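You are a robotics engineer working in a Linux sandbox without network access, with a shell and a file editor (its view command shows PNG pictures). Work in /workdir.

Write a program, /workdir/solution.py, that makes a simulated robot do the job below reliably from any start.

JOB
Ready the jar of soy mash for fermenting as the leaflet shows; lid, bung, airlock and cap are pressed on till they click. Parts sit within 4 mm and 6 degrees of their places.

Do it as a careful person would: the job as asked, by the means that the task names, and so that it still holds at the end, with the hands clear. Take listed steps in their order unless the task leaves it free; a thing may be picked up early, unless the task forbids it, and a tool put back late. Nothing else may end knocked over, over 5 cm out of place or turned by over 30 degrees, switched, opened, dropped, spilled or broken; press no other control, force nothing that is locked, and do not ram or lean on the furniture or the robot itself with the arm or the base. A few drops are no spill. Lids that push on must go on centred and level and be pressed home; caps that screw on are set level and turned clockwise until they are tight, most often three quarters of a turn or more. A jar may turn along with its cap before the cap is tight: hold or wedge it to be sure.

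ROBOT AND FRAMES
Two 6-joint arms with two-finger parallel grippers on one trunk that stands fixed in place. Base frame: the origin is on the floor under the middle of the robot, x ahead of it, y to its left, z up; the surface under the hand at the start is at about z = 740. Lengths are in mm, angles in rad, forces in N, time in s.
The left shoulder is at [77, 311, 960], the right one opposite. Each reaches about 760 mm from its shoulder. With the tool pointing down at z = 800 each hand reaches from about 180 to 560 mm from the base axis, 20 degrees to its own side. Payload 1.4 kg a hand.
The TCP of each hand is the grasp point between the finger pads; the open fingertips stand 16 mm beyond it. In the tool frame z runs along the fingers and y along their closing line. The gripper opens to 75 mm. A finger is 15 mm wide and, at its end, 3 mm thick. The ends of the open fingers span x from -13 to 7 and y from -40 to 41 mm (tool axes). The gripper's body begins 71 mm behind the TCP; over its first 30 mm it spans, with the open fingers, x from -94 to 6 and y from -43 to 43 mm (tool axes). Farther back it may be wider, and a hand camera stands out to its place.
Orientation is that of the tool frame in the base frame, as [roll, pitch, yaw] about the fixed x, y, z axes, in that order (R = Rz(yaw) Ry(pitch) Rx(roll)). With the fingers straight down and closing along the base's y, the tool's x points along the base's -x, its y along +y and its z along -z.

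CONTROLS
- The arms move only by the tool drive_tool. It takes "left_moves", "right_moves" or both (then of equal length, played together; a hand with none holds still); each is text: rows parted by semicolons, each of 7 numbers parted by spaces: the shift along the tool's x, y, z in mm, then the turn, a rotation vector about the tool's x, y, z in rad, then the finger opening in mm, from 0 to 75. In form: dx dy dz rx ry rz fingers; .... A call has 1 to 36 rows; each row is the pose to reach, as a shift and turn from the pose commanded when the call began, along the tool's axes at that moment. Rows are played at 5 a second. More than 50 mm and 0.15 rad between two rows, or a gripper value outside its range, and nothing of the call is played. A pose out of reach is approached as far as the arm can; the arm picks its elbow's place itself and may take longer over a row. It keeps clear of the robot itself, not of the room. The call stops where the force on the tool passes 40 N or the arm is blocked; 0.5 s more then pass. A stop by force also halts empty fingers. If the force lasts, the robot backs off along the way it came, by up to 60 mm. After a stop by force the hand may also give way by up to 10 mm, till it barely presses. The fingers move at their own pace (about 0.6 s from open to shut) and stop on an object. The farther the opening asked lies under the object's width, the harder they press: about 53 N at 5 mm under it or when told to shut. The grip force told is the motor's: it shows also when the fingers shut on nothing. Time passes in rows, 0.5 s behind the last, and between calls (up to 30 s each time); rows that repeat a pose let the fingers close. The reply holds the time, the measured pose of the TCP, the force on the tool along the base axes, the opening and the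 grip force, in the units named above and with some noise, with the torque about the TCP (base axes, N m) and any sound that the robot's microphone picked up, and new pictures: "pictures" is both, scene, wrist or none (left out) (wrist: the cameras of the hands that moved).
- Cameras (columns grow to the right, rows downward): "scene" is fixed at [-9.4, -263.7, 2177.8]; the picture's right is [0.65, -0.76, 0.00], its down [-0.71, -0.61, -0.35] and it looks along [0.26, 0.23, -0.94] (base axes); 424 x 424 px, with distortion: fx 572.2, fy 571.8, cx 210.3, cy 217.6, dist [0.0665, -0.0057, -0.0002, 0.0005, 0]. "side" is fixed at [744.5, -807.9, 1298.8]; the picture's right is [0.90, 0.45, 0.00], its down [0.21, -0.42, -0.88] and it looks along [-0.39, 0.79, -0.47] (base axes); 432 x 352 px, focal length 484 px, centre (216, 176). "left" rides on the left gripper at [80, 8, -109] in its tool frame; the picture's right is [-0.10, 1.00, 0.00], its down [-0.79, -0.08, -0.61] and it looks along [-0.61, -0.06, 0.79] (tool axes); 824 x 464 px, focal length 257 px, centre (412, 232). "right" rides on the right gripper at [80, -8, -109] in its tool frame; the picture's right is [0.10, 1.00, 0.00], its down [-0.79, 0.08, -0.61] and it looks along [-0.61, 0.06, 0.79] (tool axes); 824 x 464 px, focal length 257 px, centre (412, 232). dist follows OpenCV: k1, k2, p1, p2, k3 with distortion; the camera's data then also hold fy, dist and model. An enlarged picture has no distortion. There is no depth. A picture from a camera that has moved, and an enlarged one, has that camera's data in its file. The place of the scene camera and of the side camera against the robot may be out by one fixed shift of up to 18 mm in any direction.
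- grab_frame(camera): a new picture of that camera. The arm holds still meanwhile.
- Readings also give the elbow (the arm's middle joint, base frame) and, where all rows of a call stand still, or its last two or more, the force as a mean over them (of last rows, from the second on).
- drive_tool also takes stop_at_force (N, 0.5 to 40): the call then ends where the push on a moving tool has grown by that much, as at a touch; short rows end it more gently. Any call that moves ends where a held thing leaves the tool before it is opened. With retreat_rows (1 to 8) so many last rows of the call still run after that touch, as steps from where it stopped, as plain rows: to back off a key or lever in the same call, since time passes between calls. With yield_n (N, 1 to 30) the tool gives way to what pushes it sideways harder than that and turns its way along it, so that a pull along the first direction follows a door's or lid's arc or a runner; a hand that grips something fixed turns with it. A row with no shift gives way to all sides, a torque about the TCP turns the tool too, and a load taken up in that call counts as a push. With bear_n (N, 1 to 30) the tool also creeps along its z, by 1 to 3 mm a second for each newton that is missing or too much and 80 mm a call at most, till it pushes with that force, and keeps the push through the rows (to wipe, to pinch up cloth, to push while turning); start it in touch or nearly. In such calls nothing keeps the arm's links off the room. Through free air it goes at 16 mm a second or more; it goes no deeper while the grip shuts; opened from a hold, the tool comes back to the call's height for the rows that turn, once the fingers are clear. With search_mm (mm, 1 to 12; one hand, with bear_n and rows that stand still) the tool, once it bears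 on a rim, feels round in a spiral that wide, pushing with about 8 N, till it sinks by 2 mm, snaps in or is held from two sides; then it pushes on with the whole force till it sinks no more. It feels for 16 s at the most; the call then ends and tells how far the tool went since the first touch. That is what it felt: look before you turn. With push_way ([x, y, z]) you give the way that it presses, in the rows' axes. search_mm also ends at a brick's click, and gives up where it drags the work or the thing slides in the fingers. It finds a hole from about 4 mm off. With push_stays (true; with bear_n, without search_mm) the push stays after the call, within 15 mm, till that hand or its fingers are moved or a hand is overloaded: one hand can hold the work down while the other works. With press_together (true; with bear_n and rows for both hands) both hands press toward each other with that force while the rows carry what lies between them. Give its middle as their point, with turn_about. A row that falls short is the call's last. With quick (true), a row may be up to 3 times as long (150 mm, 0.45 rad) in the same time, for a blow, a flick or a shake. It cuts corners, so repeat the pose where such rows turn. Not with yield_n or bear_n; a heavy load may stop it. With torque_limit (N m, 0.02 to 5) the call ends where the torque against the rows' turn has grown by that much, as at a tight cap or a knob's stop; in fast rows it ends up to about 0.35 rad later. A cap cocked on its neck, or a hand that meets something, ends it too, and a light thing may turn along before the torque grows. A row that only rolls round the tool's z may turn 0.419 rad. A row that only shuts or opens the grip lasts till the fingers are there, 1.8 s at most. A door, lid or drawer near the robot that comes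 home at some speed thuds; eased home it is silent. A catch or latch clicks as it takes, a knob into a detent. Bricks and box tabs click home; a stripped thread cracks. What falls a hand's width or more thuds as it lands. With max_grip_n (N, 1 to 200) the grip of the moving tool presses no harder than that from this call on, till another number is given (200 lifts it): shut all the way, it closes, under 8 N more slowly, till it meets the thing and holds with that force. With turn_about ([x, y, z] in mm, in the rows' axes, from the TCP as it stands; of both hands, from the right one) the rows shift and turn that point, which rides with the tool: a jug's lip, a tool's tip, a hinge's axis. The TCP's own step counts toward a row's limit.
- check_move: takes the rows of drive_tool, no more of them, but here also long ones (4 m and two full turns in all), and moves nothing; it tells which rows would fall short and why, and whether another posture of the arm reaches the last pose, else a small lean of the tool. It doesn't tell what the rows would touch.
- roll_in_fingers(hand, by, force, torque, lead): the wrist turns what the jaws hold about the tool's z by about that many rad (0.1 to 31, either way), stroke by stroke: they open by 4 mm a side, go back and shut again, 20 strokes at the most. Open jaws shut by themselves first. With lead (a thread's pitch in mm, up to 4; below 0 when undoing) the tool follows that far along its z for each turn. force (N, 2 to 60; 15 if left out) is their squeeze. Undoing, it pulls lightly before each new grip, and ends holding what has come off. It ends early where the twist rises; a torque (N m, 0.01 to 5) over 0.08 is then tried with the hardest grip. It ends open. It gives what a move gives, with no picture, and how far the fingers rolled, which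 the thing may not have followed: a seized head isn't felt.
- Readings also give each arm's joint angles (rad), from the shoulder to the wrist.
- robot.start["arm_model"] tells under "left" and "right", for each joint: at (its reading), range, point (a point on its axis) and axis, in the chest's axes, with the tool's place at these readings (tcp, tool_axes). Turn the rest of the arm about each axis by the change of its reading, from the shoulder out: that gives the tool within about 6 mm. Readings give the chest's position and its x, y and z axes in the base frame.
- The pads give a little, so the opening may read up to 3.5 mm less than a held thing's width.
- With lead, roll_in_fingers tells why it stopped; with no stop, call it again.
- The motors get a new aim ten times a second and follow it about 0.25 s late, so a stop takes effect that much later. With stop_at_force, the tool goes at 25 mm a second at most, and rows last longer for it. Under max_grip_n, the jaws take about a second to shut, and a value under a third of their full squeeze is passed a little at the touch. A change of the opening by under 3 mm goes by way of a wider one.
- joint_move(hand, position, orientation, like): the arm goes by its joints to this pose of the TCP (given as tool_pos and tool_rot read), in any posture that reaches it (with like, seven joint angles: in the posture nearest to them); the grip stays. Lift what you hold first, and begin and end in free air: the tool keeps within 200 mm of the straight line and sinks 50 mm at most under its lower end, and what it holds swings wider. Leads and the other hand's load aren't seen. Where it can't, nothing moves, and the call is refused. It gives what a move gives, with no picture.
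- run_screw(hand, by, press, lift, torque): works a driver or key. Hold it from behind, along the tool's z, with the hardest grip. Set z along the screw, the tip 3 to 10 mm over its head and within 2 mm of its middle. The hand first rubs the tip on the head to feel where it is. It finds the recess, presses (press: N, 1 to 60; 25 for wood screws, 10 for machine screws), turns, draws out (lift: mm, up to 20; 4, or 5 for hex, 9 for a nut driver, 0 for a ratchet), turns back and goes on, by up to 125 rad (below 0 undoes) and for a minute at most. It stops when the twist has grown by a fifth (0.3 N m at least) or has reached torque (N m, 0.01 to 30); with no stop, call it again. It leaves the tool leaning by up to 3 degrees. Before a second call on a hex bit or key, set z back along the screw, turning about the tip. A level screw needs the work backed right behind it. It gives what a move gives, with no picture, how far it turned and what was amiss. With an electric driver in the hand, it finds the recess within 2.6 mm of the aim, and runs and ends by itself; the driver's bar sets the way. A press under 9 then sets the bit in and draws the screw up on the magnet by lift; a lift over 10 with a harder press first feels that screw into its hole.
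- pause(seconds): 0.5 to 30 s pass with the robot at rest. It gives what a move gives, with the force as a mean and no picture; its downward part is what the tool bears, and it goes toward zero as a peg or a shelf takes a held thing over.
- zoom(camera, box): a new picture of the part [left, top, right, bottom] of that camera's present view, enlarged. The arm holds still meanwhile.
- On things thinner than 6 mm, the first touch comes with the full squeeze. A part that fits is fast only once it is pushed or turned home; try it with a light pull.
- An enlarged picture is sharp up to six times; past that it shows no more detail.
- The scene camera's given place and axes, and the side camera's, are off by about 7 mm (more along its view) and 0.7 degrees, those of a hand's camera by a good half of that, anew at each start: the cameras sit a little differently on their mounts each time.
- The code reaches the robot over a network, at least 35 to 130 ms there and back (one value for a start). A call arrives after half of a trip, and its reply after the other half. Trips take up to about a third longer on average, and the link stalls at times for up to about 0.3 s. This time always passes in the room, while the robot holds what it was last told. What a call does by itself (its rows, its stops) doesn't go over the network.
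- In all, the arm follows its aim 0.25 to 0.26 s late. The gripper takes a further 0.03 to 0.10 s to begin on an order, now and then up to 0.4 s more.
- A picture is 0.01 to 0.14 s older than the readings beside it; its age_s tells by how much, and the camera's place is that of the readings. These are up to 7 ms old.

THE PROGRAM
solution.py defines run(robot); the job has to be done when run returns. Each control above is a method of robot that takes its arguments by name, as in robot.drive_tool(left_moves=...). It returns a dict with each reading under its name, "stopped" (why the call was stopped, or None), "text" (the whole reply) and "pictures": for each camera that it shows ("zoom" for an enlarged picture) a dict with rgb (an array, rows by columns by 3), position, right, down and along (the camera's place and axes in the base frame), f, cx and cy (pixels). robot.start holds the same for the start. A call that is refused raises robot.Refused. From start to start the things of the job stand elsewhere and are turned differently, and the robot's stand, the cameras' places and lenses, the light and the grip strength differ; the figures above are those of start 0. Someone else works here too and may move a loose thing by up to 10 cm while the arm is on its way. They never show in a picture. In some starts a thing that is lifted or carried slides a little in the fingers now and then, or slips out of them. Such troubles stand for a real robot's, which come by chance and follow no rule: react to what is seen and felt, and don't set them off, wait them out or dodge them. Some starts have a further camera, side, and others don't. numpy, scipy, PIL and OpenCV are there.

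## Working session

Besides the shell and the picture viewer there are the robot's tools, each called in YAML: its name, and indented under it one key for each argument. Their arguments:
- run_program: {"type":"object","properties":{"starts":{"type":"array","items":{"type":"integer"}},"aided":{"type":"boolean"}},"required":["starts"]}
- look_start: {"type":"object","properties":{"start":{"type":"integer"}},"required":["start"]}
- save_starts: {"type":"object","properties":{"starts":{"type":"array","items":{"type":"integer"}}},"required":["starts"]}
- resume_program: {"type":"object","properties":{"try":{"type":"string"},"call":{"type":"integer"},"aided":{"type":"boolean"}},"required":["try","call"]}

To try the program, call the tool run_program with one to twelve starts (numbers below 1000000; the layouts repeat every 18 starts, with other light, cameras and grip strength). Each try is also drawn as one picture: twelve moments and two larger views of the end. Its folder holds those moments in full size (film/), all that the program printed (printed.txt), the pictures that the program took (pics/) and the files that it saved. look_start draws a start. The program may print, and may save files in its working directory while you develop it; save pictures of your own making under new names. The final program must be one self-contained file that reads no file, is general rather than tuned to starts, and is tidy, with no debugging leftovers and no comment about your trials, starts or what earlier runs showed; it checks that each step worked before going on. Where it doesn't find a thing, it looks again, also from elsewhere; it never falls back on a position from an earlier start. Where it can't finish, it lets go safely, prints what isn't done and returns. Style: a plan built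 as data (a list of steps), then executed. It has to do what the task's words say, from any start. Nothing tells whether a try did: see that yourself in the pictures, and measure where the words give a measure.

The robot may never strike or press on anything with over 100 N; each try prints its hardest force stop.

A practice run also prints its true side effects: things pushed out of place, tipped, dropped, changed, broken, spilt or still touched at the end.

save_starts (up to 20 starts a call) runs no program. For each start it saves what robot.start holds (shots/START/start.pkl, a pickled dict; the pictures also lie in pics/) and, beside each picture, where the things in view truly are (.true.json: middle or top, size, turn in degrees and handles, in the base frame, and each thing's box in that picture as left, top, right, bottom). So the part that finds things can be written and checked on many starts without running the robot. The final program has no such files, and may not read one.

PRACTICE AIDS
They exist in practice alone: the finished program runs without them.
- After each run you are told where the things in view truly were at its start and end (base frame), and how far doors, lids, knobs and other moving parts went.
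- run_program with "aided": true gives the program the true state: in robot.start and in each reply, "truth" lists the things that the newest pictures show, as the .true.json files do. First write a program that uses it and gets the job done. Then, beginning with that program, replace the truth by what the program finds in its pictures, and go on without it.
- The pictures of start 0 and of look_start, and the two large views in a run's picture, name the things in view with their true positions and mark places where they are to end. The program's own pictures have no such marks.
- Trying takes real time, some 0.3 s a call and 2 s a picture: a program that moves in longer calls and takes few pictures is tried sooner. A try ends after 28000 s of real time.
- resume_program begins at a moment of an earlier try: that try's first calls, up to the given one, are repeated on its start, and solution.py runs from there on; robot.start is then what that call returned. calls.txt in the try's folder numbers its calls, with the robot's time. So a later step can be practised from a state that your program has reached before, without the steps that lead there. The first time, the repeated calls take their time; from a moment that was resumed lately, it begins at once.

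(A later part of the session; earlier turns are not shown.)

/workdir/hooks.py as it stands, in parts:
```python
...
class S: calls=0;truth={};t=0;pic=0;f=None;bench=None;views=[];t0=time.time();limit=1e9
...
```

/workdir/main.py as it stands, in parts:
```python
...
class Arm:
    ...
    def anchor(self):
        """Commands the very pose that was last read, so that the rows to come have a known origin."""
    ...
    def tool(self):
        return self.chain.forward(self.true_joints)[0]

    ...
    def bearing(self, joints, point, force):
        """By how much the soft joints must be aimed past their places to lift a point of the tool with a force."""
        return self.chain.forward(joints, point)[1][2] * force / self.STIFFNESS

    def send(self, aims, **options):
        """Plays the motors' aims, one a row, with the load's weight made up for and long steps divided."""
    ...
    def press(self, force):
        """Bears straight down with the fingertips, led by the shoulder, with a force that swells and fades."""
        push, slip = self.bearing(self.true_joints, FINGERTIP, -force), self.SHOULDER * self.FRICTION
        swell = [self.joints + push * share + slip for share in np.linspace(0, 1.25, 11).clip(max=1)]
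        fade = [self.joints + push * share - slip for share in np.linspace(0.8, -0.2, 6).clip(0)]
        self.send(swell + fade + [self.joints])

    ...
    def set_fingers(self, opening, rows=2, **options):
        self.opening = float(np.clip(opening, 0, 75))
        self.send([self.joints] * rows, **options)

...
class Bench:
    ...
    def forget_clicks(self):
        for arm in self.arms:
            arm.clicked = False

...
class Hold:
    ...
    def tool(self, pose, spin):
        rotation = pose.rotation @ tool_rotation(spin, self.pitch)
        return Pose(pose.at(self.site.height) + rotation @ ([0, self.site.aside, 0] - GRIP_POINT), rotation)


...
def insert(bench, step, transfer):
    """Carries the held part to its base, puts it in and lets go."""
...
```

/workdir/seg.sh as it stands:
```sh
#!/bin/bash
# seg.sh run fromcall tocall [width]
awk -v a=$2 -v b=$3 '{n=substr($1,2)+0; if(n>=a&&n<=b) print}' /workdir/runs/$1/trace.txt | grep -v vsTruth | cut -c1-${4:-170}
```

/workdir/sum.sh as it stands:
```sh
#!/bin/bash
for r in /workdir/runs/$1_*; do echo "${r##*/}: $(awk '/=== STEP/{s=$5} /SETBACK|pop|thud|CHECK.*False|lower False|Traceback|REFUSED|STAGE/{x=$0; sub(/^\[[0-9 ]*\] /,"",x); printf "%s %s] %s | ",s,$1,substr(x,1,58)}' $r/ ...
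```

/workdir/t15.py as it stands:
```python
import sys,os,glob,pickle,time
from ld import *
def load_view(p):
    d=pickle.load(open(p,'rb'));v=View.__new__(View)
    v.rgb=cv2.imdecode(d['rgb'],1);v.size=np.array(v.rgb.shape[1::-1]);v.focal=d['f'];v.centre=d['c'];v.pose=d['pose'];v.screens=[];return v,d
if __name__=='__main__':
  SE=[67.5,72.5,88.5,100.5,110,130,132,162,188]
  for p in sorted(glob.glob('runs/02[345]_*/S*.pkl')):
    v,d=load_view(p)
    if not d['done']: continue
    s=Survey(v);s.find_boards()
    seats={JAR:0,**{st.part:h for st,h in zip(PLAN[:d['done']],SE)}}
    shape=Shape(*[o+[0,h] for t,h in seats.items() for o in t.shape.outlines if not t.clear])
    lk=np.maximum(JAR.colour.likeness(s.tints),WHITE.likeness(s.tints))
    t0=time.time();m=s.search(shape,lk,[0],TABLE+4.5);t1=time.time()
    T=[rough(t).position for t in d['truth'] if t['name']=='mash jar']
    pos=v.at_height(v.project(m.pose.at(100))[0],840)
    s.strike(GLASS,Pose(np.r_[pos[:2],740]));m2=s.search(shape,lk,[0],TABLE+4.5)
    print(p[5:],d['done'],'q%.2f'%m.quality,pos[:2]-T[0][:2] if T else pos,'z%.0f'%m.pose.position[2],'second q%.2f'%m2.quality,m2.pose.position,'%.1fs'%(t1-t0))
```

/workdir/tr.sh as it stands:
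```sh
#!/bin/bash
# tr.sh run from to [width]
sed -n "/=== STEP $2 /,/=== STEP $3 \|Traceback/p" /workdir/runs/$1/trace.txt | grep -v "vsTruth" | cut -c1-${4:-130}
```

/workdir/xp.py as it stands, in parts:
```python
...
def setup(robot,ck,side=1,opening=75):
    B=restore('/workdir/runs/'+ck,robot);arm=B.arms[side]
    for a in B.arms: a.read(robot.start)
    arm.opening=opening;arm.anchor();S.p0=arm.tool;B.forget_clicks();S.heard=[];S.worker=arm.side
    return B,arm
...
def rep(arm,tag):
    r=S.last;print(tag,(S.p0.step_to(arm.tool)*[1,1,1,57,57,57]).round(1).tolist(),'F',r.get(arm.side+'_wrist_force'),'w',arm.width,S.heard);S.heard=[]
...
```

run_program:
  starts: [201,210,198,203,205,206,209,212]
  aided: true

```text
start 201: the program ran to its end; ended at 846 s after 466 calls; force stops 0; side effects: none; picture: runs/059_start201/film.png
truly, at the start (base frame, mm): mash jar middle [554.0, 52.0, 800.0], turned -83.0 degrees; pressing plate middle [676.0, 345.0, 763.0], turned 27.0 degrees; stoneware weight middle [473.0, 385.0, 758.0], turned -90.0 degrees; stoneware weight middle [473.0, 295.0, 758.0], turned -90.0 degrees; sealing ring middle [568.0, 215.0, 754.0], turned -90.0 degrees; airlock float middle [464.0, -41.0, 754.0], turned 8.0 degrees; dial thermometer middle [623.0, -342.0, 766.0], turned 174.0 degrees; jar lid middle [614.0, -125.0, 765.0], turned 91.0 degrees; bored bung middle [460.0, -213.0, 761.0], turned -100.0 degrees; airlock middle [399.0, -134.0, 773.0], turned 116.0 degrees; airlock cap middle [396.0, -312.0, 747.0], turned 179.0 degrees; airlock board middle [533.0, -210.0, 765.0], turned -90.0 degrees; weight board middle [533.0, 290.0, 745.0], turned -90.0 degrees
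truly, at the end (base frame, mm): mash jar middle [554.0, 52.0, 800.0], turned -83.0 degrees; pressing plate middle [551.0, 69.0, 829.0], turned 21.0 degrees; stoneware weight middle [552.0, 70.0, 835.0], turned -129.0 degrees; stoneware weight middle [552.0, 69.0, 819.0], turned -115.0 degrees; sealing ring middle [553.0, 68.0, 844.0], turned -95.0 degrees; airlock float middle [551.0, 68.0, 915.0], turned 38.0 degrees; dial thermometer middle [562.0, -10.0, 794.0], turned 177.0 degrees; jar lid middle [552.0, 68.0, 864.0], turned 110.0 degrees; bored bung middle [552.0, 68.0, 880.0], turned -78.0 degrees; airlock middle [552.0, 68.0, 904.0], turned 122.0 degrees; airlock cap middle [553.0, 68.0, 935.0], turned -151.0 degrees; weight board middle [533.0, 290.0, 745.0], turned -90.0 degrees; airlock board middle [533.0, -210.0, 765.0], turned -90.0 degrees
The jar is ready.

start 210: the program ran to its end; ended at 915 s after 527 calls; force stops 0; side effects: none; picture: runs/059_start210/film.png
truly, at the start (base frame, mm): mash jar middle [500.0, 7.0, 800.0], turned -96.0 degrees; pressing plate middle [628.0, 291.0, 763.0], turned 48.0 degrees; stoneware weight middle [423.0, 335.0, 758.0], turned -90.0 degrees; stoneware weight middle [423.0, 245.0, 758.0], turned -90.0 degrees; sealing ring middle [518.0, 165.0, 754.0], turned -90.0 degrees; airlock float middle [363.0, -390.0, 754.0], turned 2.0 degrees; dial thermometer middle [296.0, -154.0, 750.0], turned 150.0 degrees; jar lid middle [646.0, -367.0, 760.0], turned 102.0 degrees; bored bung middle [443.0, -441.0, 751.0], turned -165.0 degrees; airlock middle [594.0, -262.0, 783.0], turned -87.0 degrees; airlock cap middle [388.0, -252.0, 752.0], turned 27.0 degrees; airlock board middle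 [504.0, -253.0, 765.0], turned -86.0 degrees; weight board middle [483.0, 240.0, 745.0], turned -90.0 degrees
truly, at the end (base frame, mm): mash jar middle [500.0, 7.0, 800.0], turned -96.0 degrees; pressing plate middle [501.0, 25.0, 829.0], turned 47.0 degrees; stoneware weight middle [502.0, 25.0, 835.0], turned -132.0 degrees; stoneware weight middle [501.0, 24.0, 819.0], turned -103.0 degrees; sealing ring middle [502.0, 23.0, 844.0], turned -99.0 degrees; airlock float middle [501.0, 23.0, 915.0], turned 52.0 degrees; dial thermometer middle [494.0, -56.0, 794.0], turned 82.0 degrees; jar lid middle [502.0, 23.0, 864.0], turned 144.0 degrees; bored bung middle [502.0, 23.0, 880.0], turned -104.0 degrees; airlock middle [502.0, 23.0, 904.0], turned -64.0 degrees; airlock cap middle [502.0, 23.0, 935.0], turned 59.0 degrees; weight board middle [483.0, 240.0, 745.0], turned -90.0 degrees; airlock board middle [504.0, -253.0, 765.0], turned -86.0 degrees
Setback: the bung is not where it was.
Setback: the bung is not where it was.
The jar is ready.

start 198: the program ran to its end; ended at 814 s after 452 calls; force stops 0; side effects: none; picture: runs/059_start198/film.png
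truly, at the start (base frame, mm): mash jar middle [522.0, 8.0, 800.0], turned 4.0 degrees; pressing plate middle [556.0, 442.0, 773.0], turned -173.0 degrees; stoneware weight middle [421.0, 416.0, 758.0], turned -91.0 degrees; stoneware weight middle [560.0, 283.0, 758.0], turned 146.0 degrees; sealing ring middle [487.0, 173.0, 753.0], turned 4.0 degrees; airlock float middle [476.0, -343.0, 764.0], turned 13.0 degrees; dial thermometer middle [482.0, -261.0, 766.0], turned -126.0 degrees; jar lid middle [521.0, -130.0, 765.0], turned -90.0 degrees; bored bung middle [338.0, -178.0, 751.0], turned 48.0 degrees; airlock middle [614.0, -285.0, 773.0], turned -167.0 degrees; airlock cap middle [393.0, -260.0, 757.0], turned 87.0 degrees; weight board middle [480.0, 321.0, 745.0], turned -91.0 degrees; airlock board middle [483.0, -210.0, 765.0], turned -90.0 degrees
truly, at the end (base frame, mm): mash jar middle [521.0, 8.0, 800.0], turned 4.0 degrees; pressing plate middle [506.0, 7.0, 829.0], turned 132.0 degrees; stoneware weight middle [505.0, 8.0, 835.0], turned -146.0 degrees; stoneware weight middle [506.0, 8.0, 819.0], turned 125.0 degrees; sealing ring middle [504.0, 7.0, 844.0], turned 0.0 degrees; airlock float middle [506.0, 7.0, 916.0], turned 53.0 degrees; dial thermometer middle [584.0, 11.0, 794.0], turned -8.0 degrees; jar lid middle [505.0, 7.0, 865.0], turned -72.0 degrees; bored bung middle [505.0, 7.0, 881.0], turned 44.0 degrees; airlock middle [505.0, 7.0, 905.0], turned -128.0 degrees; airlock cap middle [505.0, 7.0, 936.0], turned 115.0 degrees; weight board middle [480.0, 321.0, 745.0], turned -91.0 degrees; airlock board middle [483.0, -210.0, 765.0], turned -90.0 degrees
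truly, parts that move: gift box left lid wing turns from 90 (shut) to 0 (open) degrees: 0 at the start, 0 to 0 on the way, 0 at the end; gift box left back ear turns from 90 (shut) to 0 (open) degrees: 0 at the start, 0 to 0 on the way, 0 at the end; gift box left side turns from 90 (shut) to 0 (open) degrees: 0 at the start, 0 to 0 on the way, 0 at the end
The jar is ready.

start 203: the program ran to its end; ended at 793 s after 407 calls; force stops 0; side effects: none; picture: runs/059_start203/film.png
truly, at the start (base frame, mm): mash jar middle [519.0, -7.0, 800.0], turned 28.0 degrees; pressing plate middle [598.0, 301.0, 770.0], turned -112.0 degrees; stoneware weight middle [423.0, 335.0, 758.0], turned -90.0 degrees; stoneware weight middle [423.0, 245.0, 758.0], turned -90.0 degrees; sealing ring middle [518.0, 165.0, 754.0], turned -90.0 degrees; airlock float middle [477.0, -449.0, 754.0], turned -132.0 degrees; dial thermometer middle [653.0, -374.0, 750.0], turned -21.0 degrees; jar lid middle [507.0, -179.0, 765.0], turned -94.0 degrees; bored bung middle [562.0, -357.0, 751.0], turned -67.0 degrees; airlock middle [437.0, -389.0, 783.0], turned 101.0 degrees; airlock cap middle [338.0, -260.0, 747.0], turned 27.0 degrees; weight board middle [483.0, 240.0, 745.0], turned -90.0 degrees; airlock board middle [463.0, -256.0, 765.0], turned -94.0 degrees
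truly, at the end (base frame, mm): mash jar middle [519.0, -7.0, 800.0], turned 28.0 degrees; pressing plate middle [503.0, -14.0, 829.0], turned -146.0 degrees; stoneware weight middle [503.0, -15.0, 819.0], turned -132.0 degrees; stoneware weight middle [504.0, -15.0, 835.0], turned -124.0 degrees; sealing ring middle [505.0, -16.0, 844.0], turned -118.0 degrees; airlock float middle [502.0, -16.0, 915.0], turned -83.0 degrees; dial thermometer middle [573.0, 23.0, 794.0], turned 62.0 degrees; jar lid middle [504.0, -15.0, 864.0], turned -70.0 degrees; bored bung middle [504.0, -15.0, 880.0], turned -21.0 degrees; airlock middle [504.0, -15.0, 904.0], turned 152.0 degrees; airlock cap middle [504.0, -15.0, 935.0], turned 62.0 degrees; airlock board middle [463.0, -256.0, 765.0], turned -94.0 degrees; weight board middle [483.0, 240.0, 745.0], turned -90.0 degrees
The jar is ready.

start 205: the program ran to its end; ended at 784 s after 417 calls; force stops 0; side effects: none; picture: runs/059_start205/film.png
truly, at the start (base frame, mm): mash jar middle [525.0, 32.0, 800.0], turned 81.0 degrees; pressing plate middle [676.0, 381.0, 763.0], turned -17.0 degrees; stoneware weight middle [473.0, 385.0, 758.0], turned -90.0 degrees; stoneware weight middle [473.0, 295.0, 758.0], turned -90.0 degrees; sealing ring middle [568.0, 215.0, 754.0], turned -90.0 degrees; airlock float middle [614.0, -342.0, 764.0], turned -92.0 degrees; dial thermometer middle [495.0, -336.0, 766.0], turned -104.0 degrees; jar lid middle [669.0, -248.0, 761.0], turned 8.0 degrees; bored bung middle [548.0, -145.0, 761.0], turned -98.0 degrees; airlock middle [409.0, -283.0, 773.0], turned -94.0 degrees; airlock cap middle [471.0, -159.0, 757.0], turned -14.0 degrees; weight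 board middle [533.0, 290.0, 745.0], turned -90.0 degrees
truly, at the end (base frame, mm): mash jar middle [525.0, 32.0, 800.0], turned 81.0 degrees; pressing plate middle [520.0, 16.0, 829.0], turned -59.0 degrees; stoneware weight middle [521.0, 16.0, 819.0], turned -140.0 degrees; stoneware weight middle [521.0, 16.0, 835.0], turned -122.0 degrees; sealing ring middle [522.0, 16.0, 844.0], turned -129.0 degrees; airlock float middle [521.0, 15.0, 915.0], turned -34.0 degrees; dial thermometer middle [534.0, 93.0, 794.0], turned 91.0 degrees; jar lid middle [522.0, 15.0, 864.0], turned 46.0 degrees; bored bung middle [522.0, 15.0, 880.0], turned -83.0 degrees; airlock middle [522.0, 15.0, 904.0], turned -64.0 degrees; airlock cap middle [522.0, 16.0, 935.0], turned 10.0 degrees; weight board middle [533.0, 290.0, 745.0], turned -90.0 degrees; airlock board middle [533.0, -210.0, 765.0], turned -90.0 degrees
The jar is ready.

start 206: the program ran to its end; ended at 1247 s after 711 calls; force stops 0; side effects: none; picture: runs/059_start206/film.png
truly, at the start (base frame, mm): mash jar middle [500.0, -132.0, 800.0], turned -172.0 degrees; pressing plate middle [615.0, 206.0, 769.0], turned 138.0 degrees; stoneware weight middle [423.0, 235.0, 758.0], turned -90.0 degrees; stoneware weight middle [423.0, 145.0, 758.0], turned -90.0 degrees; sealing ring middle [518.0, 65.0, 754.0], turned -90.0 degrees; airlock float middle [411.0, -527.0, 754.0], turned 77.0 degrees; dial thermometer middle [565.0, -258.0, 756.0], turned 144.0 degrees; jar lid middle [609.0, -389.0, 761.0], turned -171.0 degrees; bored bung middle [467.0, -532.0, 751.0], turned -174.0 degrees; airlock middle [433.0, -342.0, 783.0], turned 89.0 degrees; airlock cap middle [465.0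, -464.0, 757.0], turned 85.0 degrees; weight board middle [483.0, 140.0, 745.0], turned -90.0 degrees; airlock board middle [472.0, -354.0, 765.0], turned -88.0 degrees
truly, at the end (base frame, mm): mash jar middle [500.0, -132.0, 800.0], turned -172.0 degrees; pressing plate middle [515.0, -129.0, 829.0], turned 97.0 degrees; stoneware weight middle [515.0, -129.0, 819.0], turned -130.0 degrees; stoneware weight middle [515.0, -130.0, 835.0], turned -114.0 degrees; sealing ring middle [516.0, -130.0, 844.0], turned -101.0 degrees; airlock float middle [517.0, -130.0, 916.0], turned 132.0 degrees; dial thermometer middle [269.0, -667.0, 756.0], turned -9.0 degrees; jar lid middle [516.0, -130.0, 865.0], turned -156.0 degrees; bored bung middle [516.0, -130.0, 881.0], turned -126.0 degrees; airlock middle [516.0, -130.0, 905.0], turned 120.0 degrees; airlock cap middle [516.0, -130.0, 936.0], turned 132.0 degrees; airlock board middle [472.0, -354.0, 765.0], turned -88.0 degrees; weight board middle [483.0, 140.0, 745.0], turned -90.0 degrees
Setback: the right arm did not get there (stopped in row 9 (right hand): the held thing left the tool; the commanded pose is now the measured one).
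Setback: the thermometer is not where it was.
Setback: the thermometer is not where it was.
Setback: the thermometer is not where it was.
Setback: the thermometer is not to be seen.
Setback: the thermometer is not where it was.
Setback: the thermometer cannot be taken as it lies.
Setback: the thermometer is not where it was.
Not done: fit the thermometer to the sleeve.

start 209: the program ran to its end; ended at 743 s after 433 calls; force stops 0; side effects: none; picture: runs/059_start209/film.png
truly, at the start (base frame, mm): mash jar middle [566.0, 31.0, 800.0], turned -93.0 degrees; pressing plate middle [637.0, 407.0, 771.0], turned -81.0 degrees; stoneware weight middle [466.0, 377.0, 758.0], turned -90.0 degrees; stoneware weight middle [466.0, 287.0, 758.0], turned -90.0 degrees; sealing ring middle [562.0, 208.0, 754.0], turned -90.0 degrees; airlock float middle [378.0, -216.0, 754.0], turned 81.0 degrees; dial thermometer middle [412.0, -359.0, 750.0], turned -171.0 degrees; jar lid middle [482.0, -212.0, 765.0], turned -163.0 degrees; bored bung middle [380.0, -171.0, 751.0], turned -175.0 degrees; airlock middle [596.0, -341.0, 783.0], turned -43.0 degrees; airlock cap middle [659.0, -255.0, 747.0], turned -9.0 degrees; weight board middle [526.0, 283.0, 745.0], turned -90.0 degrees; airlock board middle [513.0, -209.0, 765.0], turned -90.0 degrees
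truly, at the end (base frame, mm): mash jar middle [566.0, 31.0, 800.0], turned -93.0 degrees; pressing plate middle [566.0, 48.0, 829.0], turned -113.0 degrees; stoneware weight middle [567.0, 48.0, 835.0], turned -125.0 degrees; stoneware weight middle [567.0, 49.0, 819.0], turned -116.0 degrees; sealing ring middle [567.0, 48.0, 844.0], turned -96.0 degrees; airlock float middle [566.0, 46.0, 915.0], turned 120.0 degrees; dial thermometer middle [564.0, -32.0, 794.0], turned -68.0 degrees; jar lid middle [567.0, 47.0, 864.0], turned -138.0 degrees; bored bung middle [567.0, 47.0, 880.0], turned -133.0 degrees; airlock middle [567.0, 47.0, 904.0], turned 2.0 degrees; airlock cap middle [567.0, 47.0, 935.0], turned -26.0 degrees; weight board middle [526.0, 283.0, 745.0], turned -90.0 degrees; airlock board middle [513.0, -209.0, 765.0], turned -90.0 degrees
The jar is ready.

start 212: the program ran to its end; ended at 1056 s after 626 calls; force stops 0; side effects: none; picture: runs/059_start212/film.png
truly, at the start (base frame, mm): mash jar middle [537.0, 52.0, 800.0], turned -83.0 degrees; pressing plate middle [654.0, 424.0, 770.0], turned -171.0 degrees; stoneware weight middle [473.0, 385.0, 758.0], turned -90.0 degrees; stoneware weight middle [473.0, 295.0, 758.0], turned -90.0 degrees; sealing ring middle [568.0, 215.0, 754.0], turned -90.0 degrees; airlock float middle [486.0, -388.0, 754.0], turned 24.0 degrees; dial thermometer middle [396.0, -134.0, 774.0], turned -125.0 degrees; jar lid middle [566.0, -111.0, 765.0], turned 167.0 degrees; bored bung middle [411.0, -292.0, 751.0], turned 143.0 degrees; airlock middle [368.0, -140.0, 773.0], turned 177.0 degrees; airlock cap middle [436.0, -354.0, 753.0], turned 14.0 degrees; airlock board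 middle [533.0, -210.0, 765.0], turned -90.0 degrees; weight board middle [533.0, 290.0, 745.0], turned -90.0 degrees; gift box left front ear middle [273.0, -109.0, 581.0], turned to -0.0 degrees (shut 90.0, open 0.0); gift box left side middle [273.0, -7.0, 581.0], turned to 0.0 degrees (shut 90.0, open 0.0)
truly, at the end (base frame, mm): mash jar middle [537.0, 52.0, 800.0], turned -83.0 degrees; pressing plate middle [536.0, 70.0, 829.0], turned 128.0 degrees; stoneware weight middle [535.0, 69.0, 819.0], turned -125.0 degrees; stoneware weight middle [535.0, 69.0, 835.0], turned -111.0 degrees; sealing ring middle [536.0, 69.0, 844.0], turned -108.0 degrees; airlock float middle [533.0, 68.0, 916.0], turned 69.0 degrees; dial thermometer middle [396.0, -134.0, 774.0], turned -125.0 degrees; jar lid middle [535.0, 69.0, 865.0], turned 168.0 degrees; bored bung middle [535.0, 68.0, 881.0], turned 173.0 degrees; airlock middle [535.0, 68.0, 905.0], turned -175.0 degrees; airlock cap middle [535.0, 68.0, 936.0], turned 149.0 degrees; weight board middle [533.0, 290.0, 745.0], turned -90.0 degrees; airlock board middle [533.0, -210.0, 765.0], turned -90.0 degrees
truly, parts that move: gift box left front ear turns from 90 (shut) to 0 (open) degrees: -0 at the start, -0 to -0 on the way, -0 at the end; gift box left side turns from 90 (shut) to 0 (open) degrees: 0 at the start, 0 to 0 on the way, 0 at the end
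Setback: the thermometer is not where it was.
Setback: the thermometer is not where it was.
Setback: the thermometer is not where it was.
Setback: the thermometer is not where it was.
Setback: the thermometer is not where it was.
Setback: the fingers missed the thermometer.
Setback: the thermometer is not where it was.
Setback: the thermometer is not where it was.
Not done: fit the thermometer to the sleeve; press home a part that was heard to pop loose again.
```

```bash
cd /workdir; ./sum.sh 059; ./tr.sh 059_start212 9 10 150 | grep -v "=== STEP\|jar_in_place" | head -60; grep -v vsTruth runs/059_start212/trace.txt | grep -B12 -A3 pop | cut -c1-130
```

```text
059_start198: 9 [363] plan thermometer right STAGE c21.7 h60 ph-84 [ 451. -248.  | 
    plate 1.5/829/0 eight 1.2/835/0 eight 1.9/819/0  ring 0.6/
059_start201: 
    plate 1.2/829/0 eight 1.6/835/0 eight 0.6/819/0  ring 1.1/
059_start203: 9 [357] plan thermometer right STAGE c17.8 h60 ph54 [ 646. -395.   | 
    plate 1.6/829/0 eight 1.5/819/0 eight 0.5/835/0  ring 1.4/
059_start205: 9 [370] plan thermometer right STAGE c13.9 h60 ph-90 [ 473. -333.  | 
    plate 2.4/829/0 eight 1.4/819/0 eight 1.4/835/0  ring 0.5/
059_start206: 9 [455] plan thermometer right STAGE c11.2 h60 ph126 [ 586. -233.  | 9 [483] SETBACK the right arm did not get there (stopped in row 9  | 9 [508] SETBACK the thermometer is not where it was | 9 [532] CHECK thermometer () False unseen | 9 [546] plan thermometer right STAGE c10.9 h40 ph-90 [ 626. -258.  | 9 [548] SETBACK the thermometer is not where it was | 9 [568] SETBACK the thermometer is not where it was | 9 [592] CHECK thermometer () False unseen | 9 [626] SETBACK the thermometer is not to be seen | 9 [646] SETBACK the thermometer is not where it was | 9 [670] CHECK thermometer () False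 unseen | 9 [689] SETBACK the thermometer cannot be taken as it lies | 9 [709] SETBACK the thermometer is not where it was | 
    plate 1.5/829/0 eight 1.5/819/0 eight 1.4/835/0  ring 0.5/
059_start209: 
    plate 1.0/829/0 eight 0.5/835/0 eight 1.5/819/0  ring 0.5/
059_start210: 5 [234] SETBACK the bung is not where it was | 5 [254] SETBACK the bung is not where it was | 5 [278] CHECK bung (5.5,) False unseen | 
    plate 1.7/829/0 eight 1.6/835/0 eight 0.9/819/0  ring 0.5/
059_start212: 6 [313] CALL drive_tool None ['heard: snap, pop'] | 9 [418] SETBACK the thermometer is not where it was | 9 [442] CHECK thermometer () False unseen | 9 [453] SETBACK the thermometer is not where it was | 9 [473] SETBACK the thermometer is not where it was | 9 [497] CHECK thermometer () False unseen | 9 [508] SETBACK the thermometer is not where it was | 9 [528] SETBACK the thermometer is not where it was | 9 [552] CHECK thermometer () False unseen | 9 [569] SETBACK the fingers missed the thermometer | 9 [591] SETBACK the thermometer is not where it was | 9 [615] CHECK thermometer () False unseen | 9 [624] SETBACK the thermometer is not where it was | 
    plate 1.9/829/0 eight 0.6/819/0 eight 0.6/835/0  ring 1.2/
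[415 721] plan thermometer right final c1.9 h60 ph42 [ 318. -481.  766.] az-169 p33 -> [537. -13. 863.] az60 p42
[418 734] look L087 r !mometer q0.00 d[-0.  0. -0.]
[418 734] SETBACK the thermometer is not where it was
[436 749] survey S088 missing ['thermometer']
[439 767] look L089 r !mometer q0.26 d[0. 0. 0.]; sleeve q0.98 d[ 0.1 -0.  -0. ]; jar q0.64
[439 767]        sleeve 
[440 767] look L090 l mometer q0.52 d[-2.2 -3.1  1.1]; sleeve q0.89 d[ 0.  0. -0.]
[441 767] look L091 l mometer q0.45 d[-10.4   1.1  15. ]; sleeve q0.87 d[ 0. -0. -0.]
[442 767] look L092 r !mometer q0.21 d[-0.  0.  0.]; sleeve q0.94 d[ 0. -0. -0.]
[442 767]        sleeve 
[442 767] CHECK thermometer () False unseen
[449 781] survey S093 missing []
[449 781] plan thermometer left final c7.5 h60 ph60 [607. 435. 765.] az-40 p32 -> [533. -10. 861.] az12 p60
[451 790] look L094 l mometer q0.58 d[ 2.4  8.4 -3.8]
[451 790] plan thermometer left final c11.1 h60 ph84 [611. 439. 766.] az27 p12 -> [531. -10. 857.] az12 p84
[453 796] look L095 l !mometer q0.00 d[ 0.  0. -0.]
[453 796] SETBACK the thermometer is not where it was
[471 810] survey S096 missing []
[471 810] plan thermometer right final c6.0 h60 ph66 [ 323. -487.  765.] az179 p28 -> [533. -13. 860.] az36 p66
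[473 819] look L097 r !mometer q0.00 d[ 0.  0. -0.]
[473 819] SETBACK the thermometer is not where it was
[491 829] survey S098 missing ['thermometer']
[494 848] look L099 r !mometer q0.33 d[0. 0. 0.]; sleeve q0.98 d[ 0.  0. -0.]
[494 848]        sleeve 
[495 848] look L100 l !mometer q0.40 d[0. 0. 0.]; sleeve q0.92 d[-0. -0.  0.]
[496 848] look L101 l !mometer q0.37 d[0. 0. 0.]; sleeve q0.91 d[-0. -0.  0.]
[497 848] look L102 r !mometer q0.38 d[0. 0. 0.]; sleeve q0.97 d[ 0.  0. -0.]
[497 848]        sleeve 
[497 848] CHECK thermometer () False unseen
[504 864] survey S103 missing []
[504 864] plan thermometer left final c10.0 h60 ph54 [607. 439. 765.] az-41 p33 -> [533.  -9. 862.] az12 p54
[506 872] look L104 l mometer q0.52 d[-7.4  0.7  6.8]
[506 872] plan thermometer left final c11.7 h60 ph66 [608. 441. 768.] az-36 p27 -> [532. -10. 860.] az12 p66
[508 878] look L105 l !mometer q0.00 d[-0. -0.  0.]
[508 878] SETBACK the thermometer is not where it was
[526 891] survey S106 missing []
[526 891] plan thermometer right final c5.5 h60 ph60 [ 321. -485.  766.] az-170 p18 -> [540. -16. 861.] az84 p60
[528 899] look L107 r !mometer q0.00 d[ 0.  0. -0.]
[528 899] SETBACK the thermometer is not where it was
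[546 909] survey S108 missing ['thermometer']
[549 928] look L109 r !mometer q0.37 d[0. 0. 0.]
[550 928] look L110 l mometer q0.49 d[-2.  -2.8  1.3]; sleeve q0.88 d[ 0.  0. -0.]
[551 928] look L111 l mometer q0.54 d[-13.6   2.3  -1.1]; sleeve q0.89 d[ 0. -0.  0.]
[552 928] look L112 r !mometer q0.24 d[-0.  0.  0.]
[552 928] CHECK thermometer () False unseen
[559 944] survey S113 missing []
[559 944] plan thermometer left final c8.9 h60 ph60 [605. 433. 769.] az-31 p16 -> [533.  -9. 861.] az12 p60
[561 952] look L114 l mometer q0.51 d[-5.5 -0.4  3.4]
[561 952] plan thermometer left final c11.4 h60 ph72 [613. 434. 774.] az4 p18 -> [532. -10. 859.] az12 p72
[563 958] look L115 l mometer q0.54 d[ 1.   0.6 -1.6]
[568 968] settle n=3 [-0.   0.1  0.2  0.1 -0.   0. ]
[569 969] fingers 0 -> 0.3 tool [611.6 433.1 773.2] F [-0.8  0.3  0.4]
[569 969] SETBACK the fingers missed the thermometer
[570 970] fingers 8 -> 8.1 tool [611.5 433.3 773.2] F [-0.3 -0.4 -0.9]
[572 974] fingers 75 -> 74.9 tool [598.  432.9 807.4] F [-3.5 -0.3 -0.5]
[589 983] survey S116 missing []
[589 983] plan thermometer right final c9.0 h60 ph66 [ 325. -485.  765.] az-160 p30 -> [535. -14. 860.] az48 p66
[591 992] look L117 r !mometer q0.00 d[ 0. -0. -0.]
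[591 992] SETBACK the thermometer is not where it was
[609 1003] survey S118 missing ['thermometer']
[300 495] dip 8.0 moved [ 0.6  0.2 -2.8] F [ 0.5 -1.1  0.8]
[301 497] dip 6.9 moved [ 0.8 -0.9 -4. ] F [-3.4 -2.4  0.3]
[301 497] lower True vs seat [ 0.7 -1.8 10.9 -0.1  0.5] F [-3.4 -2.4  0.3]
[302 498] fingers 53 -> 52.4 tool [524.9  66.7 939. ] F [2.  1.5 0.7]
[304 501] fingers 75 -> 74.9 tool [524.1  66.9 978.3] F [-1.3 -0.4 -0.4]
[305 501] look L066 r airlock q0.84 d[-0.1 -0.3 -3.1]; bung q0.76 d[ 0.1 -0.2 -0. ]
[306 501] look L067 l airlock q0.74 d[-0.5 -0.3 -0.9]; bung q0.67 d[-0.1 -0.1 -0.1]; gh post q0.91; float q0.90; ow post q0.89
[306 501] CHECK airlock (15.5,) True [-0.6 -0.4  1.4 -0.5  1.1]
[308 509] look L068 r airlock q0.81 d[ 0.1 -0.3 -0.5]; bung q0.77 d[ 0.1 -0.1 -0.1]
[310 514] settle n=1 [ 0.6  0.   0.8 -0.5  0.8  0.2]
[311 516] fingers 48 -> 47.9 tool [523.8  64.9 896. ] F [ 1.1  0.7 -0.5]
[312 518] fingers 0 -> 33.8 tool [524.3  64.6 896. ] F [-0.2  0.8  0.1]
[313 522] CALL drive_tool None ['heard: snap, pop']
[313 522] press 3.5 moved [-0.7 -0.  -1.2] F [1.7 1.  0.1] clicked True
[314 523] fingers 48 -> 47.8 tool [523.4  64.7 894.6] F [ 1.7  0.7 -0.6]
[316 525] settle n=1 [ 0.1 -0.  -0.5 -0.3  0.6  0.4]
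```

```bash
cd /workdir && ./seg.sh 059_start212 308 330 130; python3 - <<'E'
import cv2,numpy as np
a=cv2.imread('runs/059_start212/S088.jpg');print(a.shape)
import glob
b=cv2.imread(sorted(glob.glob('runs/059_start206/S*.jpg'))[1])
k=800/a.shape[0];k2=800/b.shape[0]
cv2.imwrite('/tmp/a.png',np.hstack([cv2.resize(a,None,fx=k,fy=k,interpolation=cv2.INTER_AREA),cv2.resize(b,None,fx=k2,fy=k2,interpolation=cv2.INTER_AREA)]))
E
cat t16.py
```

```text
[308 509] look L068 r airlock q0.81 d[ 0.1 -0.3 -0.5]; bung q0.77 d[ 0.1 -0.1 -0.1]
[310 514] settle n=1 [ 0.6  0.   0.8 -0.5  0.8  0.2]
[311 516] fingers 48 -> 47.9 tool [523.8  64.9 896. ] F [ 1.1  0.7 -0.5]
[312 518] fingers 0 -> 33.8 tool [524.3  64.6 896. ] F [-0.2  0.8  0.1]
[313 522] CALL drive_tool None ['heard: snap, pop']
[313 522] press 3.5 moved [-0.7 -0.  -1.2] F [1.7 1.  0.1] clicked True
[314 523] fingers 48 -> 47.8 tool [523.4  64.7 894.6] F [ 1.7  0.7 -0.6]
[316 525] settle n=1 [ 0.1 -0.  -0.5 -0.3  0.6  0.4]
[317 526] fingers 48 -> 47.8 tool [524.   65.2 897. ] F [ 1.2 -0.2 -0.7]
[318 529] fingers 0 -> 33.8 tool [523.8  65.4 896.9] F [1.4 0.5 0.8]
[319 533] press 4.5 moved [-0.4  0.4  0.1] F [ 1.2  0.7 -1.7] clicked True
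[320 534] fingers 48 -> 47.7 tool [523.1  66.2 897.1] F [ 1.  -0.1 -1.1]
[321 536] settle n=0 [ 0.5 -0.3 -0.9 -0.   0.  -0.1]
[322 537] fingers 48 -> 47.7 tool [523.6  65.6 897.2] F [0.1 0.2 0.6]
[323 540] fingers 0 -> 33.8 tool [523.7  65.3 897.2] F [-0.3  0.4 -0.8]
[324 544] press 6 moved [-0.6  0.8 -0.2] F [-0.1 -1.2  1. ] clicked True
[325 545] fingers 48 -> 47.8 tool [523.1  66.1 897.2] F [ 0.2 -1.3 -0.5]
[327 549] fingers 75 -> 74.6 tool [523.4  64.4 960.8] F [ 0.7  0.7 -0.6]
[327 549] === STEP 7 float real 420 cpu 61
[327 549] plan float right final c2.3 h25 ph48 [ 479. -385.  773.] az-10 p48 -> [526.  69. 961.] az36 p48
[330 560] look L069 r float q0.85 d[-0.3 -0.5 -0.1]; gh post q0.97; !cap q0.38
(1319, 1456, 3)
from t15 import *
SE=[67.5,72.5,88.5,100.5,110,130,132,162,188]
ims=[]
for p in sorted(glob.glob('runs/02[345]_*/S*.pkl')):
    v,d=load_view(p)
    s=Survey(v);s.find_boards()
    seats={JAR:0,**{st.part:h for st,h in zip(PLAN[:d['done']],SE)}}
    shape=Shape(*[o+[0,h] for t,h in seats.items() for o in t.shape.outlines if not t.clear])
    l=s.search(LID.shape,LID.colour.likeness(s.tints),[0])
    if d['done']<5 and l.quality>.8: s.strike(LID.shape,l.pose)
    lk=np.max([t.colour.likeness(s.tints) for t in seats if t.shape.radius>25],0)
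    m=s.search(shape,lk,[0],.02)
    T=[rough(t).position for t in d['truth'] if t['name']=='mash jar']
    pos=v.at_height(v.project(m.pose.at(shape.middle))[0],740+shape.middle)
    lj=fit_edges(v,LID.shape,Pose(v.at_height(v.project(m.pose.at(73))[0],750)),30,.3)
    print(p[5:],d['done'],'lid q%.2f'%l.quality,'lid-on-jar q%.2f'%lj.quality,'jar q%.2f'%m.quality,pos[:2]-T[0][:2] if T else pos,'z%.0f'%m.pose.position[2])
    if d['done']: ims.append(crop(v,draw(v,[(shape,m.pose)]),m.pose.at(80),110,230))
sheet(ims,cols=8,rot=False)
```

View /tmp/a.png

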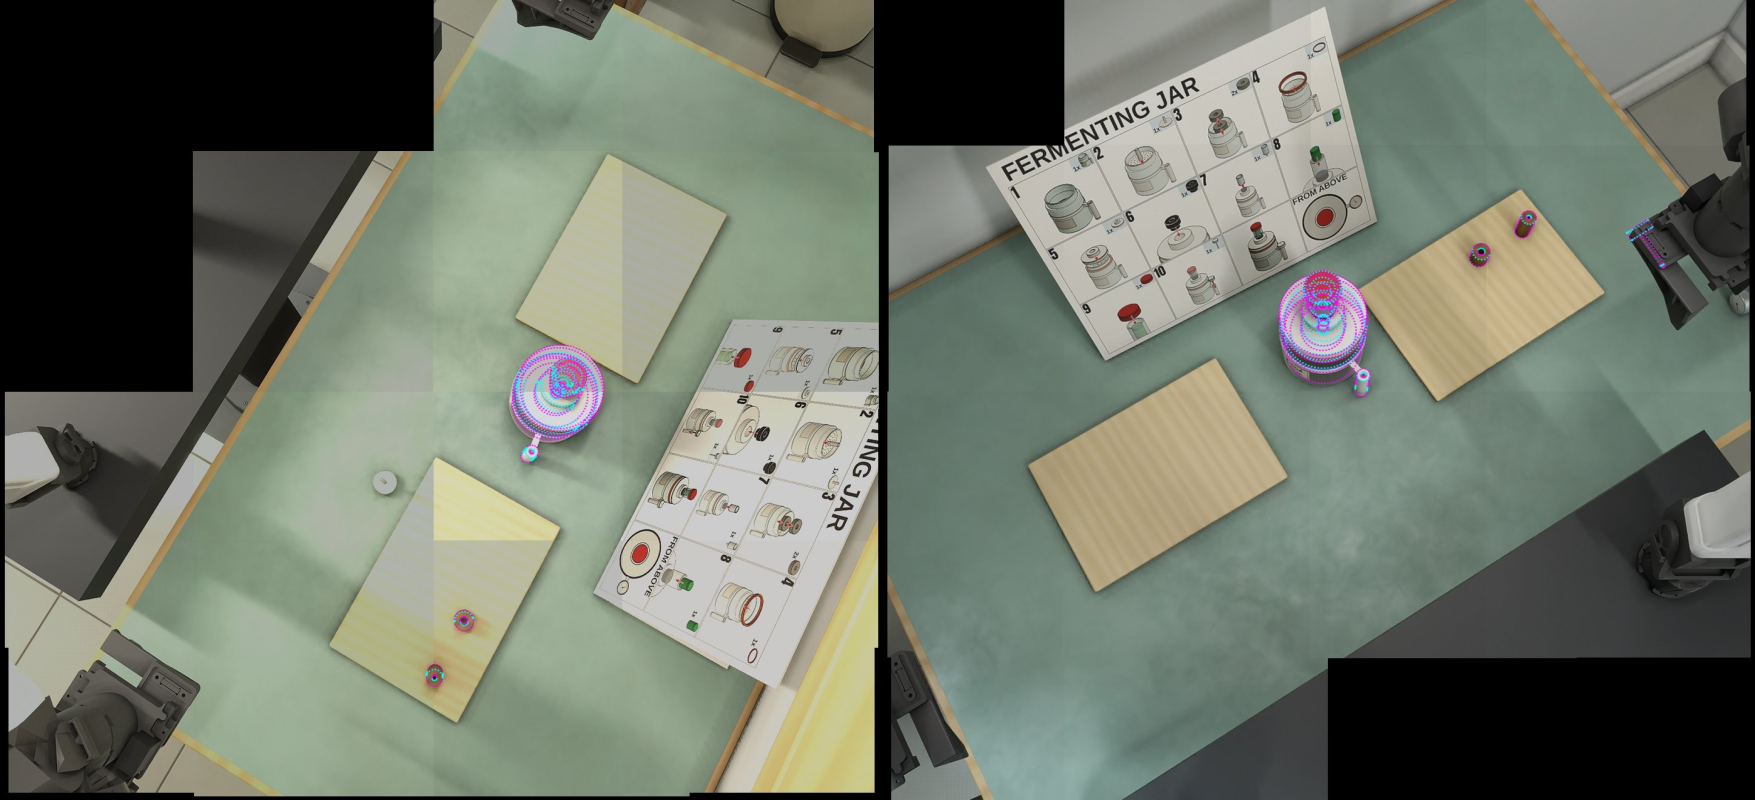

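```bash
cd /workdir
cat >> xp.py <<'E'
def pinch_trial(B,arm,G,forces):
    arm.set_fingers(0,8,max_grip_n=G);S.p0=arm.tool;rep(arm,'G%g ff%s'%(G,S.last[arm.side+'_finger_force']))
    for f in forces:
        try: arm.press(f)
        except Setback as e: print(e);arm.anchor()
        rep(arm,' press%g'%f)
        if B.clicked or arm.tool.position[2]<S.p0.position[2]-4: break
    arm.set_fingers(48);c=B.clicked;B.forget_clicks();return c
def tr(B,arm):
    T=arm.robot.grab_frame(camera=arm.partner.side)['truth'];print([(t['name'][-4:],t['centre'][2],t['tilt']) for t in T if t['name'] in('bored bung','airlock','jar lid')])
def pull(B,arm):
    arm.set_fingers(0,8,max_grip_n=12);S.p0=arm.tool
    for f in 3,5,7,9,11,13:
        j=arm.joints.copy();push=arm.bearing(arm.true_joints,GRIP_POINT,f);slip=-arm.SHOULDER*arm.FRICTION
        try: arm.send([j+push*s+slip for s in (0.3,0.6,0.8,1,1)]+[j]*2)
        except Setback as e: print(e);arm.anchor()
        hit=any('pop' in h for h in S.heard);rep(arm,'pull%g'%f)
        if hit: break
    arm.set_fingers(48)
E
cat > solution.py <<'E'
import sys
sys.path.insert(0,'/workdir')
from xp import *
def run(robot):
    B,arm=setup(robot,'059_start212/ck7.pkl',opening=48)
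    pinch_trial(B,arm,1.75,[3.5]);tr(B,arm)
E
./seg.sh 059_start206 455 484 120 | grep -v "look L"
```

```text
[455 787] fingers 75 -> 74.5 tool [ 510.8 -127.9  969.9] F [-0.8 -0.9  0.1]
[455 787] === STEP 9 thermometer real 583 cpu 88
[455 787] plan thermometer right STAGE c11.2 h60 ph126 [ 586. -233.  764.] az73 p39 -> [ 280. -513.  765.] az-90 p50
[461 820] settle n=1 [-0.5  0.2 -1.5 -0.1  0.1  0.3]
[462 821] fingers 0 -> 30.6 tool [ 585.9 -233.8  766.3] F [-0.3 -0.2 -0.1]
[463 823] comes_loose True [-1.3  0.7 11.4]
[468 843] fingers 51 -> 50.6 tool [ 279.9 -510.8  765.2] F [-0.9  1.3  0.1]
[470 847] fingers 75 -> 74.9 tool [ 280.2 -510.5  804.6] F [ 0.2 -0.3  1.3]
[470 847] plan thermometer right final c1.7 h60 ph48 [ 280. -525.  765.] az96 p28 -> [ 436. -136.  865.] az12 p48
[477 867] settle n=2 [ 0.3  0.3  0.1  0.8 -0.5 -0.7]
[478 868] fingers 0 -> 30.6 tool [ 279.5 -525.4  766.4] F [0.4 0.5 0.9]
[479 870] comes_loose True [ 0.1  1.4 14. ]
[483 884] CALL drive_tool stopped in row 9 (right hand): the held thing left the tool; the commanded pose is now the mea
[483 884] SETBACK the right arm did not get there (stopped in row 9 (right hand): the held thing left the tool; the comm
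```

resume_program:
  try: "059_start212"
  call: 311
  aided: true

```text
start 212: the program ran to its end; ended at 525 s after 5 calls; force stops 0; side effects: none; picture: runs/060_start212/film.png
truly, at the start (base frame, mm): mash jar middle [537.0, 52.0, 800.0], turned -83.0 degrees; pressing plate middle [654.0, 424.0, 770.0], turned -171.0 degrees; stoneware weight middle [473.0, 385.0, 758.0], turned -90.0 degrees; stoneware weight middle [473.0, 295.0, 758.0], turned -90.0 degrees; sealing ring middle [568.0, 215.0, 754.0], turned -90.0 degrees; airlock float middle [486.0, -388.0, 754.0], turned 24.0 degrees; dial thermometer middle [396.0, -134.0, 774.0], turned -125.0 degrees; jar lid middle [566.0, -111.0, 765.0], turned 167.0 degrees; bored bung middle [411.0, -292.0, 751.0], turned 143.0 degrees; airlock middle [368.0, -140.0, 773.0], turned 177.0 degrees; airlock cap middle [436.0, -354.0, 753.0], turned 14.0 degrees; airlock board middle [533.0, -210.0, 765.0], turned -90.0 degrees; weight board middle [533.0, 290.0, 745.0], turned -90.0 degrees; gift box left front ear middle [273.0, -109.0, 581.0], turned to -0.0 degrees (shut 90.0, open 0.0); gift box left side middle [273.0, -7.0, 581.0], turned to 0.0 degrees (shut 90.0, open 0.0)
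truly, at the end (base frame, mm): mash jar middle [537.0, 52.0, 800.0], turned -83.0 degrees; pressing plate middle [536.0, 70.0, 829.0], turned 128.0 degrees; stoneware weight middle [536.0, 69.0, 819.0], turned -125.0 degrees; stoneware weight middle [535.0, 69.0, 835.0], turned -111.0 degrees; sealing ring middle [536.0, 69.0, 844.0], turned -108.0 degrees; airlock float middle [486.0, -388.0, 754.0], turned 24.0 degrees; dial thermometer middle [396.0, -134.0, 774.0], turned -125.0 degrees; jar lid middle [535.0, 69.0, 865.0], turned 168.0 degrees; bored bung middle [535.0, 69.0, 881.0], turned 173.0 degrees; airlock middle [535.0, 69.0, 905.0], turned -175.0 degrees; airlock cap middle [436.0, -354.0, 753.0], turned 14.0 degrees; weight board middle [533.0, 290.0, 745.0], turned -90.0 degrees; jar leaflet middle [799.0, 87.0, 873.0], turned -90.0 degrees; airlock board middle [533.0, -210.0, 765.0], turned -90.0 degrees; gift box left side middle [273.0, -7.0, 581.0], turned to 0.0 degrees (shut 90.0, open 0.0); gift box left front ear middle [273.0, -109.0, 581.0], turned to -0.0 degrees (shut 90.0, open 0.0)
truly, parts that move: gift box left front ear turns from 90 (shut) to 0 (open) degrees: -0 at the start, -0 to -0 on the way, -0 at the end; gift box left side turns from 90 (shut) to 0 (open) degrees: 0 at the start, 0 to 0 on the way, 0 at the end
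G1.75 ff6.4 [0.0, 0.0, 0.0, 0.0, 0.0, 0.0] F [-0.6, 0.2, -0.9] w 33.9 []
 press3.5 [-0.1, 0.3, -1.4, -0.0, 0.1, -0.1] F [2.1, 1.5, 0.4] w 33.9 ['snap']
[(' lid', 865.0, 0), ('bung', 881.0, 0), ('lock', 905.0, 0)]
```

```bash
cd /workdir && cat > solution.py <<'E'
import sys
sys.path.insert(0,'/workdir')
from xp import *
def run(robot):
    B,arm=setup(robot,'059_start212/ck7.pkl',opening=48)
    for G in 1,1.3,1.75,1,3:
        o=[]
        for k in range(7):
            arm.set_fingers(0,1,max_grip_n=G);o.append('%.1f:%.1f/%.1f'%(S.t,arm.width,S.last['right_finger_force']))
        print(G,*o);arm.set_fingers(48)
    print([l for l in S.last['text'].split('\n') if not l.startswith(('left','right','chest'))])
    tr(B,arm);pinch_trial(B,arm,1,[2,2.5,3,3.5,4]);tr(B,arm);pull(B,arm);tr(B,arm)
E
```

```text
(no output)
```

resume_program:
  try: "059_start212"
  call: 311
  aided: true

```text
start 212: the program ran to its end; ended at 591 s after 55 calls; force stops 0; side effects: none; picture: runs/061_start212/film.png
truly, at the start (base frame, mm): mash jar middle [537.0, 52.0, 800.0], turned -83.0 degrees; pressing plate middle [654.0, 424.0, 770.0], turned -171.0 degrees; stoneware weight middle [473.0, 385.0, 758.0], turned -90.0 degrees; stoneware weight middle [473.0, 295.0, 758.0], turned -90.0 degrees; sealing ring middle [568.0, 215.0, 754.0], turned -90.0 degrees; airlock float middle [486.0, -388.0, 754.0], turned 24.0 degrees; dial thermometer middle [396.0, -134.0, 774.0], turned -125.0 degrees; jar lid middle [566.0, -111.0, 765.0], turned 167.0 degrees; bored bung middle [411.0, -292.0, 751.0], turned 143.0 degrees; airlock middle [368.0, -140.0, 773.0], turned 177.0 degrees; airlock cap middle [436.0, -354.0, 753.0], turned 14.0 degrees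; airlock board middle [533.0, -210.0, 765.0], turned -90.0 degrees; weight board middle [533.0, 290.0, 745.0], turned -90.0 degrees; gift box left front ear middle [273.0, -109.0, 581.0], turned to -0.0 degrees (shut 90.0, open 0.0); gift box left side middle [273.0, -7.0, 581.0], turned to 0.0 degrees (shut 90.0, open 0.0)
truly, at the end (base frame, mm): mash jar middle [538.0, 53.0, 800.0], turned -83.0 degrees; pressing plate middle [536.0, 70.0, 829.0], turned 128.0 degrees; stoneware weight middle [536.0, 70.0, 819.0], turned -125.0 degrees; stoneware weight middle [536.0, 70.0, 835.0], turned -111.0 degrees; sealing ring middle [536.0, 69.0, 844.0], turned -108.0 degrees; airlock float middle [486.0, -388.0, 754.0], turned 24.0 degrees; dial thermometer middle [396.0, -134.0, 774.0], turned -125.0 degrees; jar lid middle [536.0, 69.0, 865.0], turned 168.0 degrees; bored bung middle [536.0, 69.0, 881.0], turned 173.0 degrees; airlock middle [536.0, 69.0, 907.0], turned -177.0 degrees; airlock cap middle [436.0, -354.0, 753.0], turned 14.0 degrees; weight board middle [533.0, 290.0, 745.0], turned -90.0 degrees; jar leaflet middle [799.0, 87.0, 873.0], turned -90.0 degrees; airlock board middle [533.0, -210.0, 765.0], turned -90.0 degrees; gift box left side middle [273.0, -7.0, 581.0], turned to 0.0 degrees (shut 90.0, open 0.0)
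truly, parts that move: gift box left front ear turns from 90 (shut) to 0 (open) degrees: -0 at the start, -0 to -0 on the way, -0 at the end; gift box left side turns from 90 (shut) to 0 (open) degrees: 0 at the start, 0 to 0 on the way, 0 at the end
1 518.8:33.8/6.6 519.5:33.9/6.1 521.0:33.9/6.3 522.4:33.9/6.0 523.9:33.9/5.3 525.1:33.9/6.0 526.8:33.9/6.5
1.3 530.0:33.8/5.8 530.8:33.9/6.4 531.5:33.9/6.1 532.3:33.9/6.2 533.0:33.9/6.2 533.8:33.9/5.7 534.6:33.9/6.4
1.75 537.3:33.7/6.2 538.0:33.7/6.3 538.8:33.7/5.3 539.5:33.7/6.9 540.3:33.7/6.0 541.2:33.7/6.0 542.0:33.7/6.0
1 544.7:33.6/22.9 545.9:33.9/6.1 546.7:33.9/6.2 548.0:33.9/6.1 548.8:33.9/6.4 549.5:33.9/5.9 550.3:33.9/6.1
3 554.1:33.6/6.9 554.8:33.6/7.2 555.6:33.6/6.7 556.4:33.6/7.6 557.1:33.6/7.0 557.9:33.6/7.3 558.6:33.6/7.8
['time_s: 559.8']
[(' lid', 865.0, 0), ('bung', 881.0, 0), ('lock', 907.0, 0)]
G1 ff5.9 [0.0, 0.0, 0.0, 0.0, 0.0, 0.0] F [0.5, 0.3, 0.3] w 33.6 []
 press2 [0.1, 0.0, 0.0, 0.0, -0.1, -0.0] F [-0.5, -0.6, -0.1] w 33.6 []
 press2.5 [-0.3, 0.5, -0.4, 0.1, -0.2, 0.1] F [-0.4, -0.4, 1.6] w 33.6 []
 press3 [-1.0, 1.3, -0.9, 0.1, -0.2, 0.1] F [-0.3, 0.0, 0.3] w 33.6 ['snap']
[(' lid', 865.0, 0), ('bung', 881.0, 0), ('lock', 905.0, 0)]
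pull3 [-0.2, 0.2, 0.1, 0.0, -0.0, 0.1] F [1.1, 0.2, 0.1] w 33.6 []
pull5 [0.0, -0.1, 0.2, 0.0, -0.0, 0.1] F [3.1, 1.5, -0.6] w 33.6 []
pull7 [-0.1, -0.0, 0.1, -0.0, 0.0, 0.0] F [1.1, 0.9, -1.1] w 33.6 []
pull9 [2.5, 3.0, 16.9, 1.5, -2.2, 0.2] F [-0.7, -0.5, 2.8] w 33.5 ['pop']
[(' lid', 865.0, 0), ('bung', 881.0, 0), ('lock', 907.0, 0)]
```

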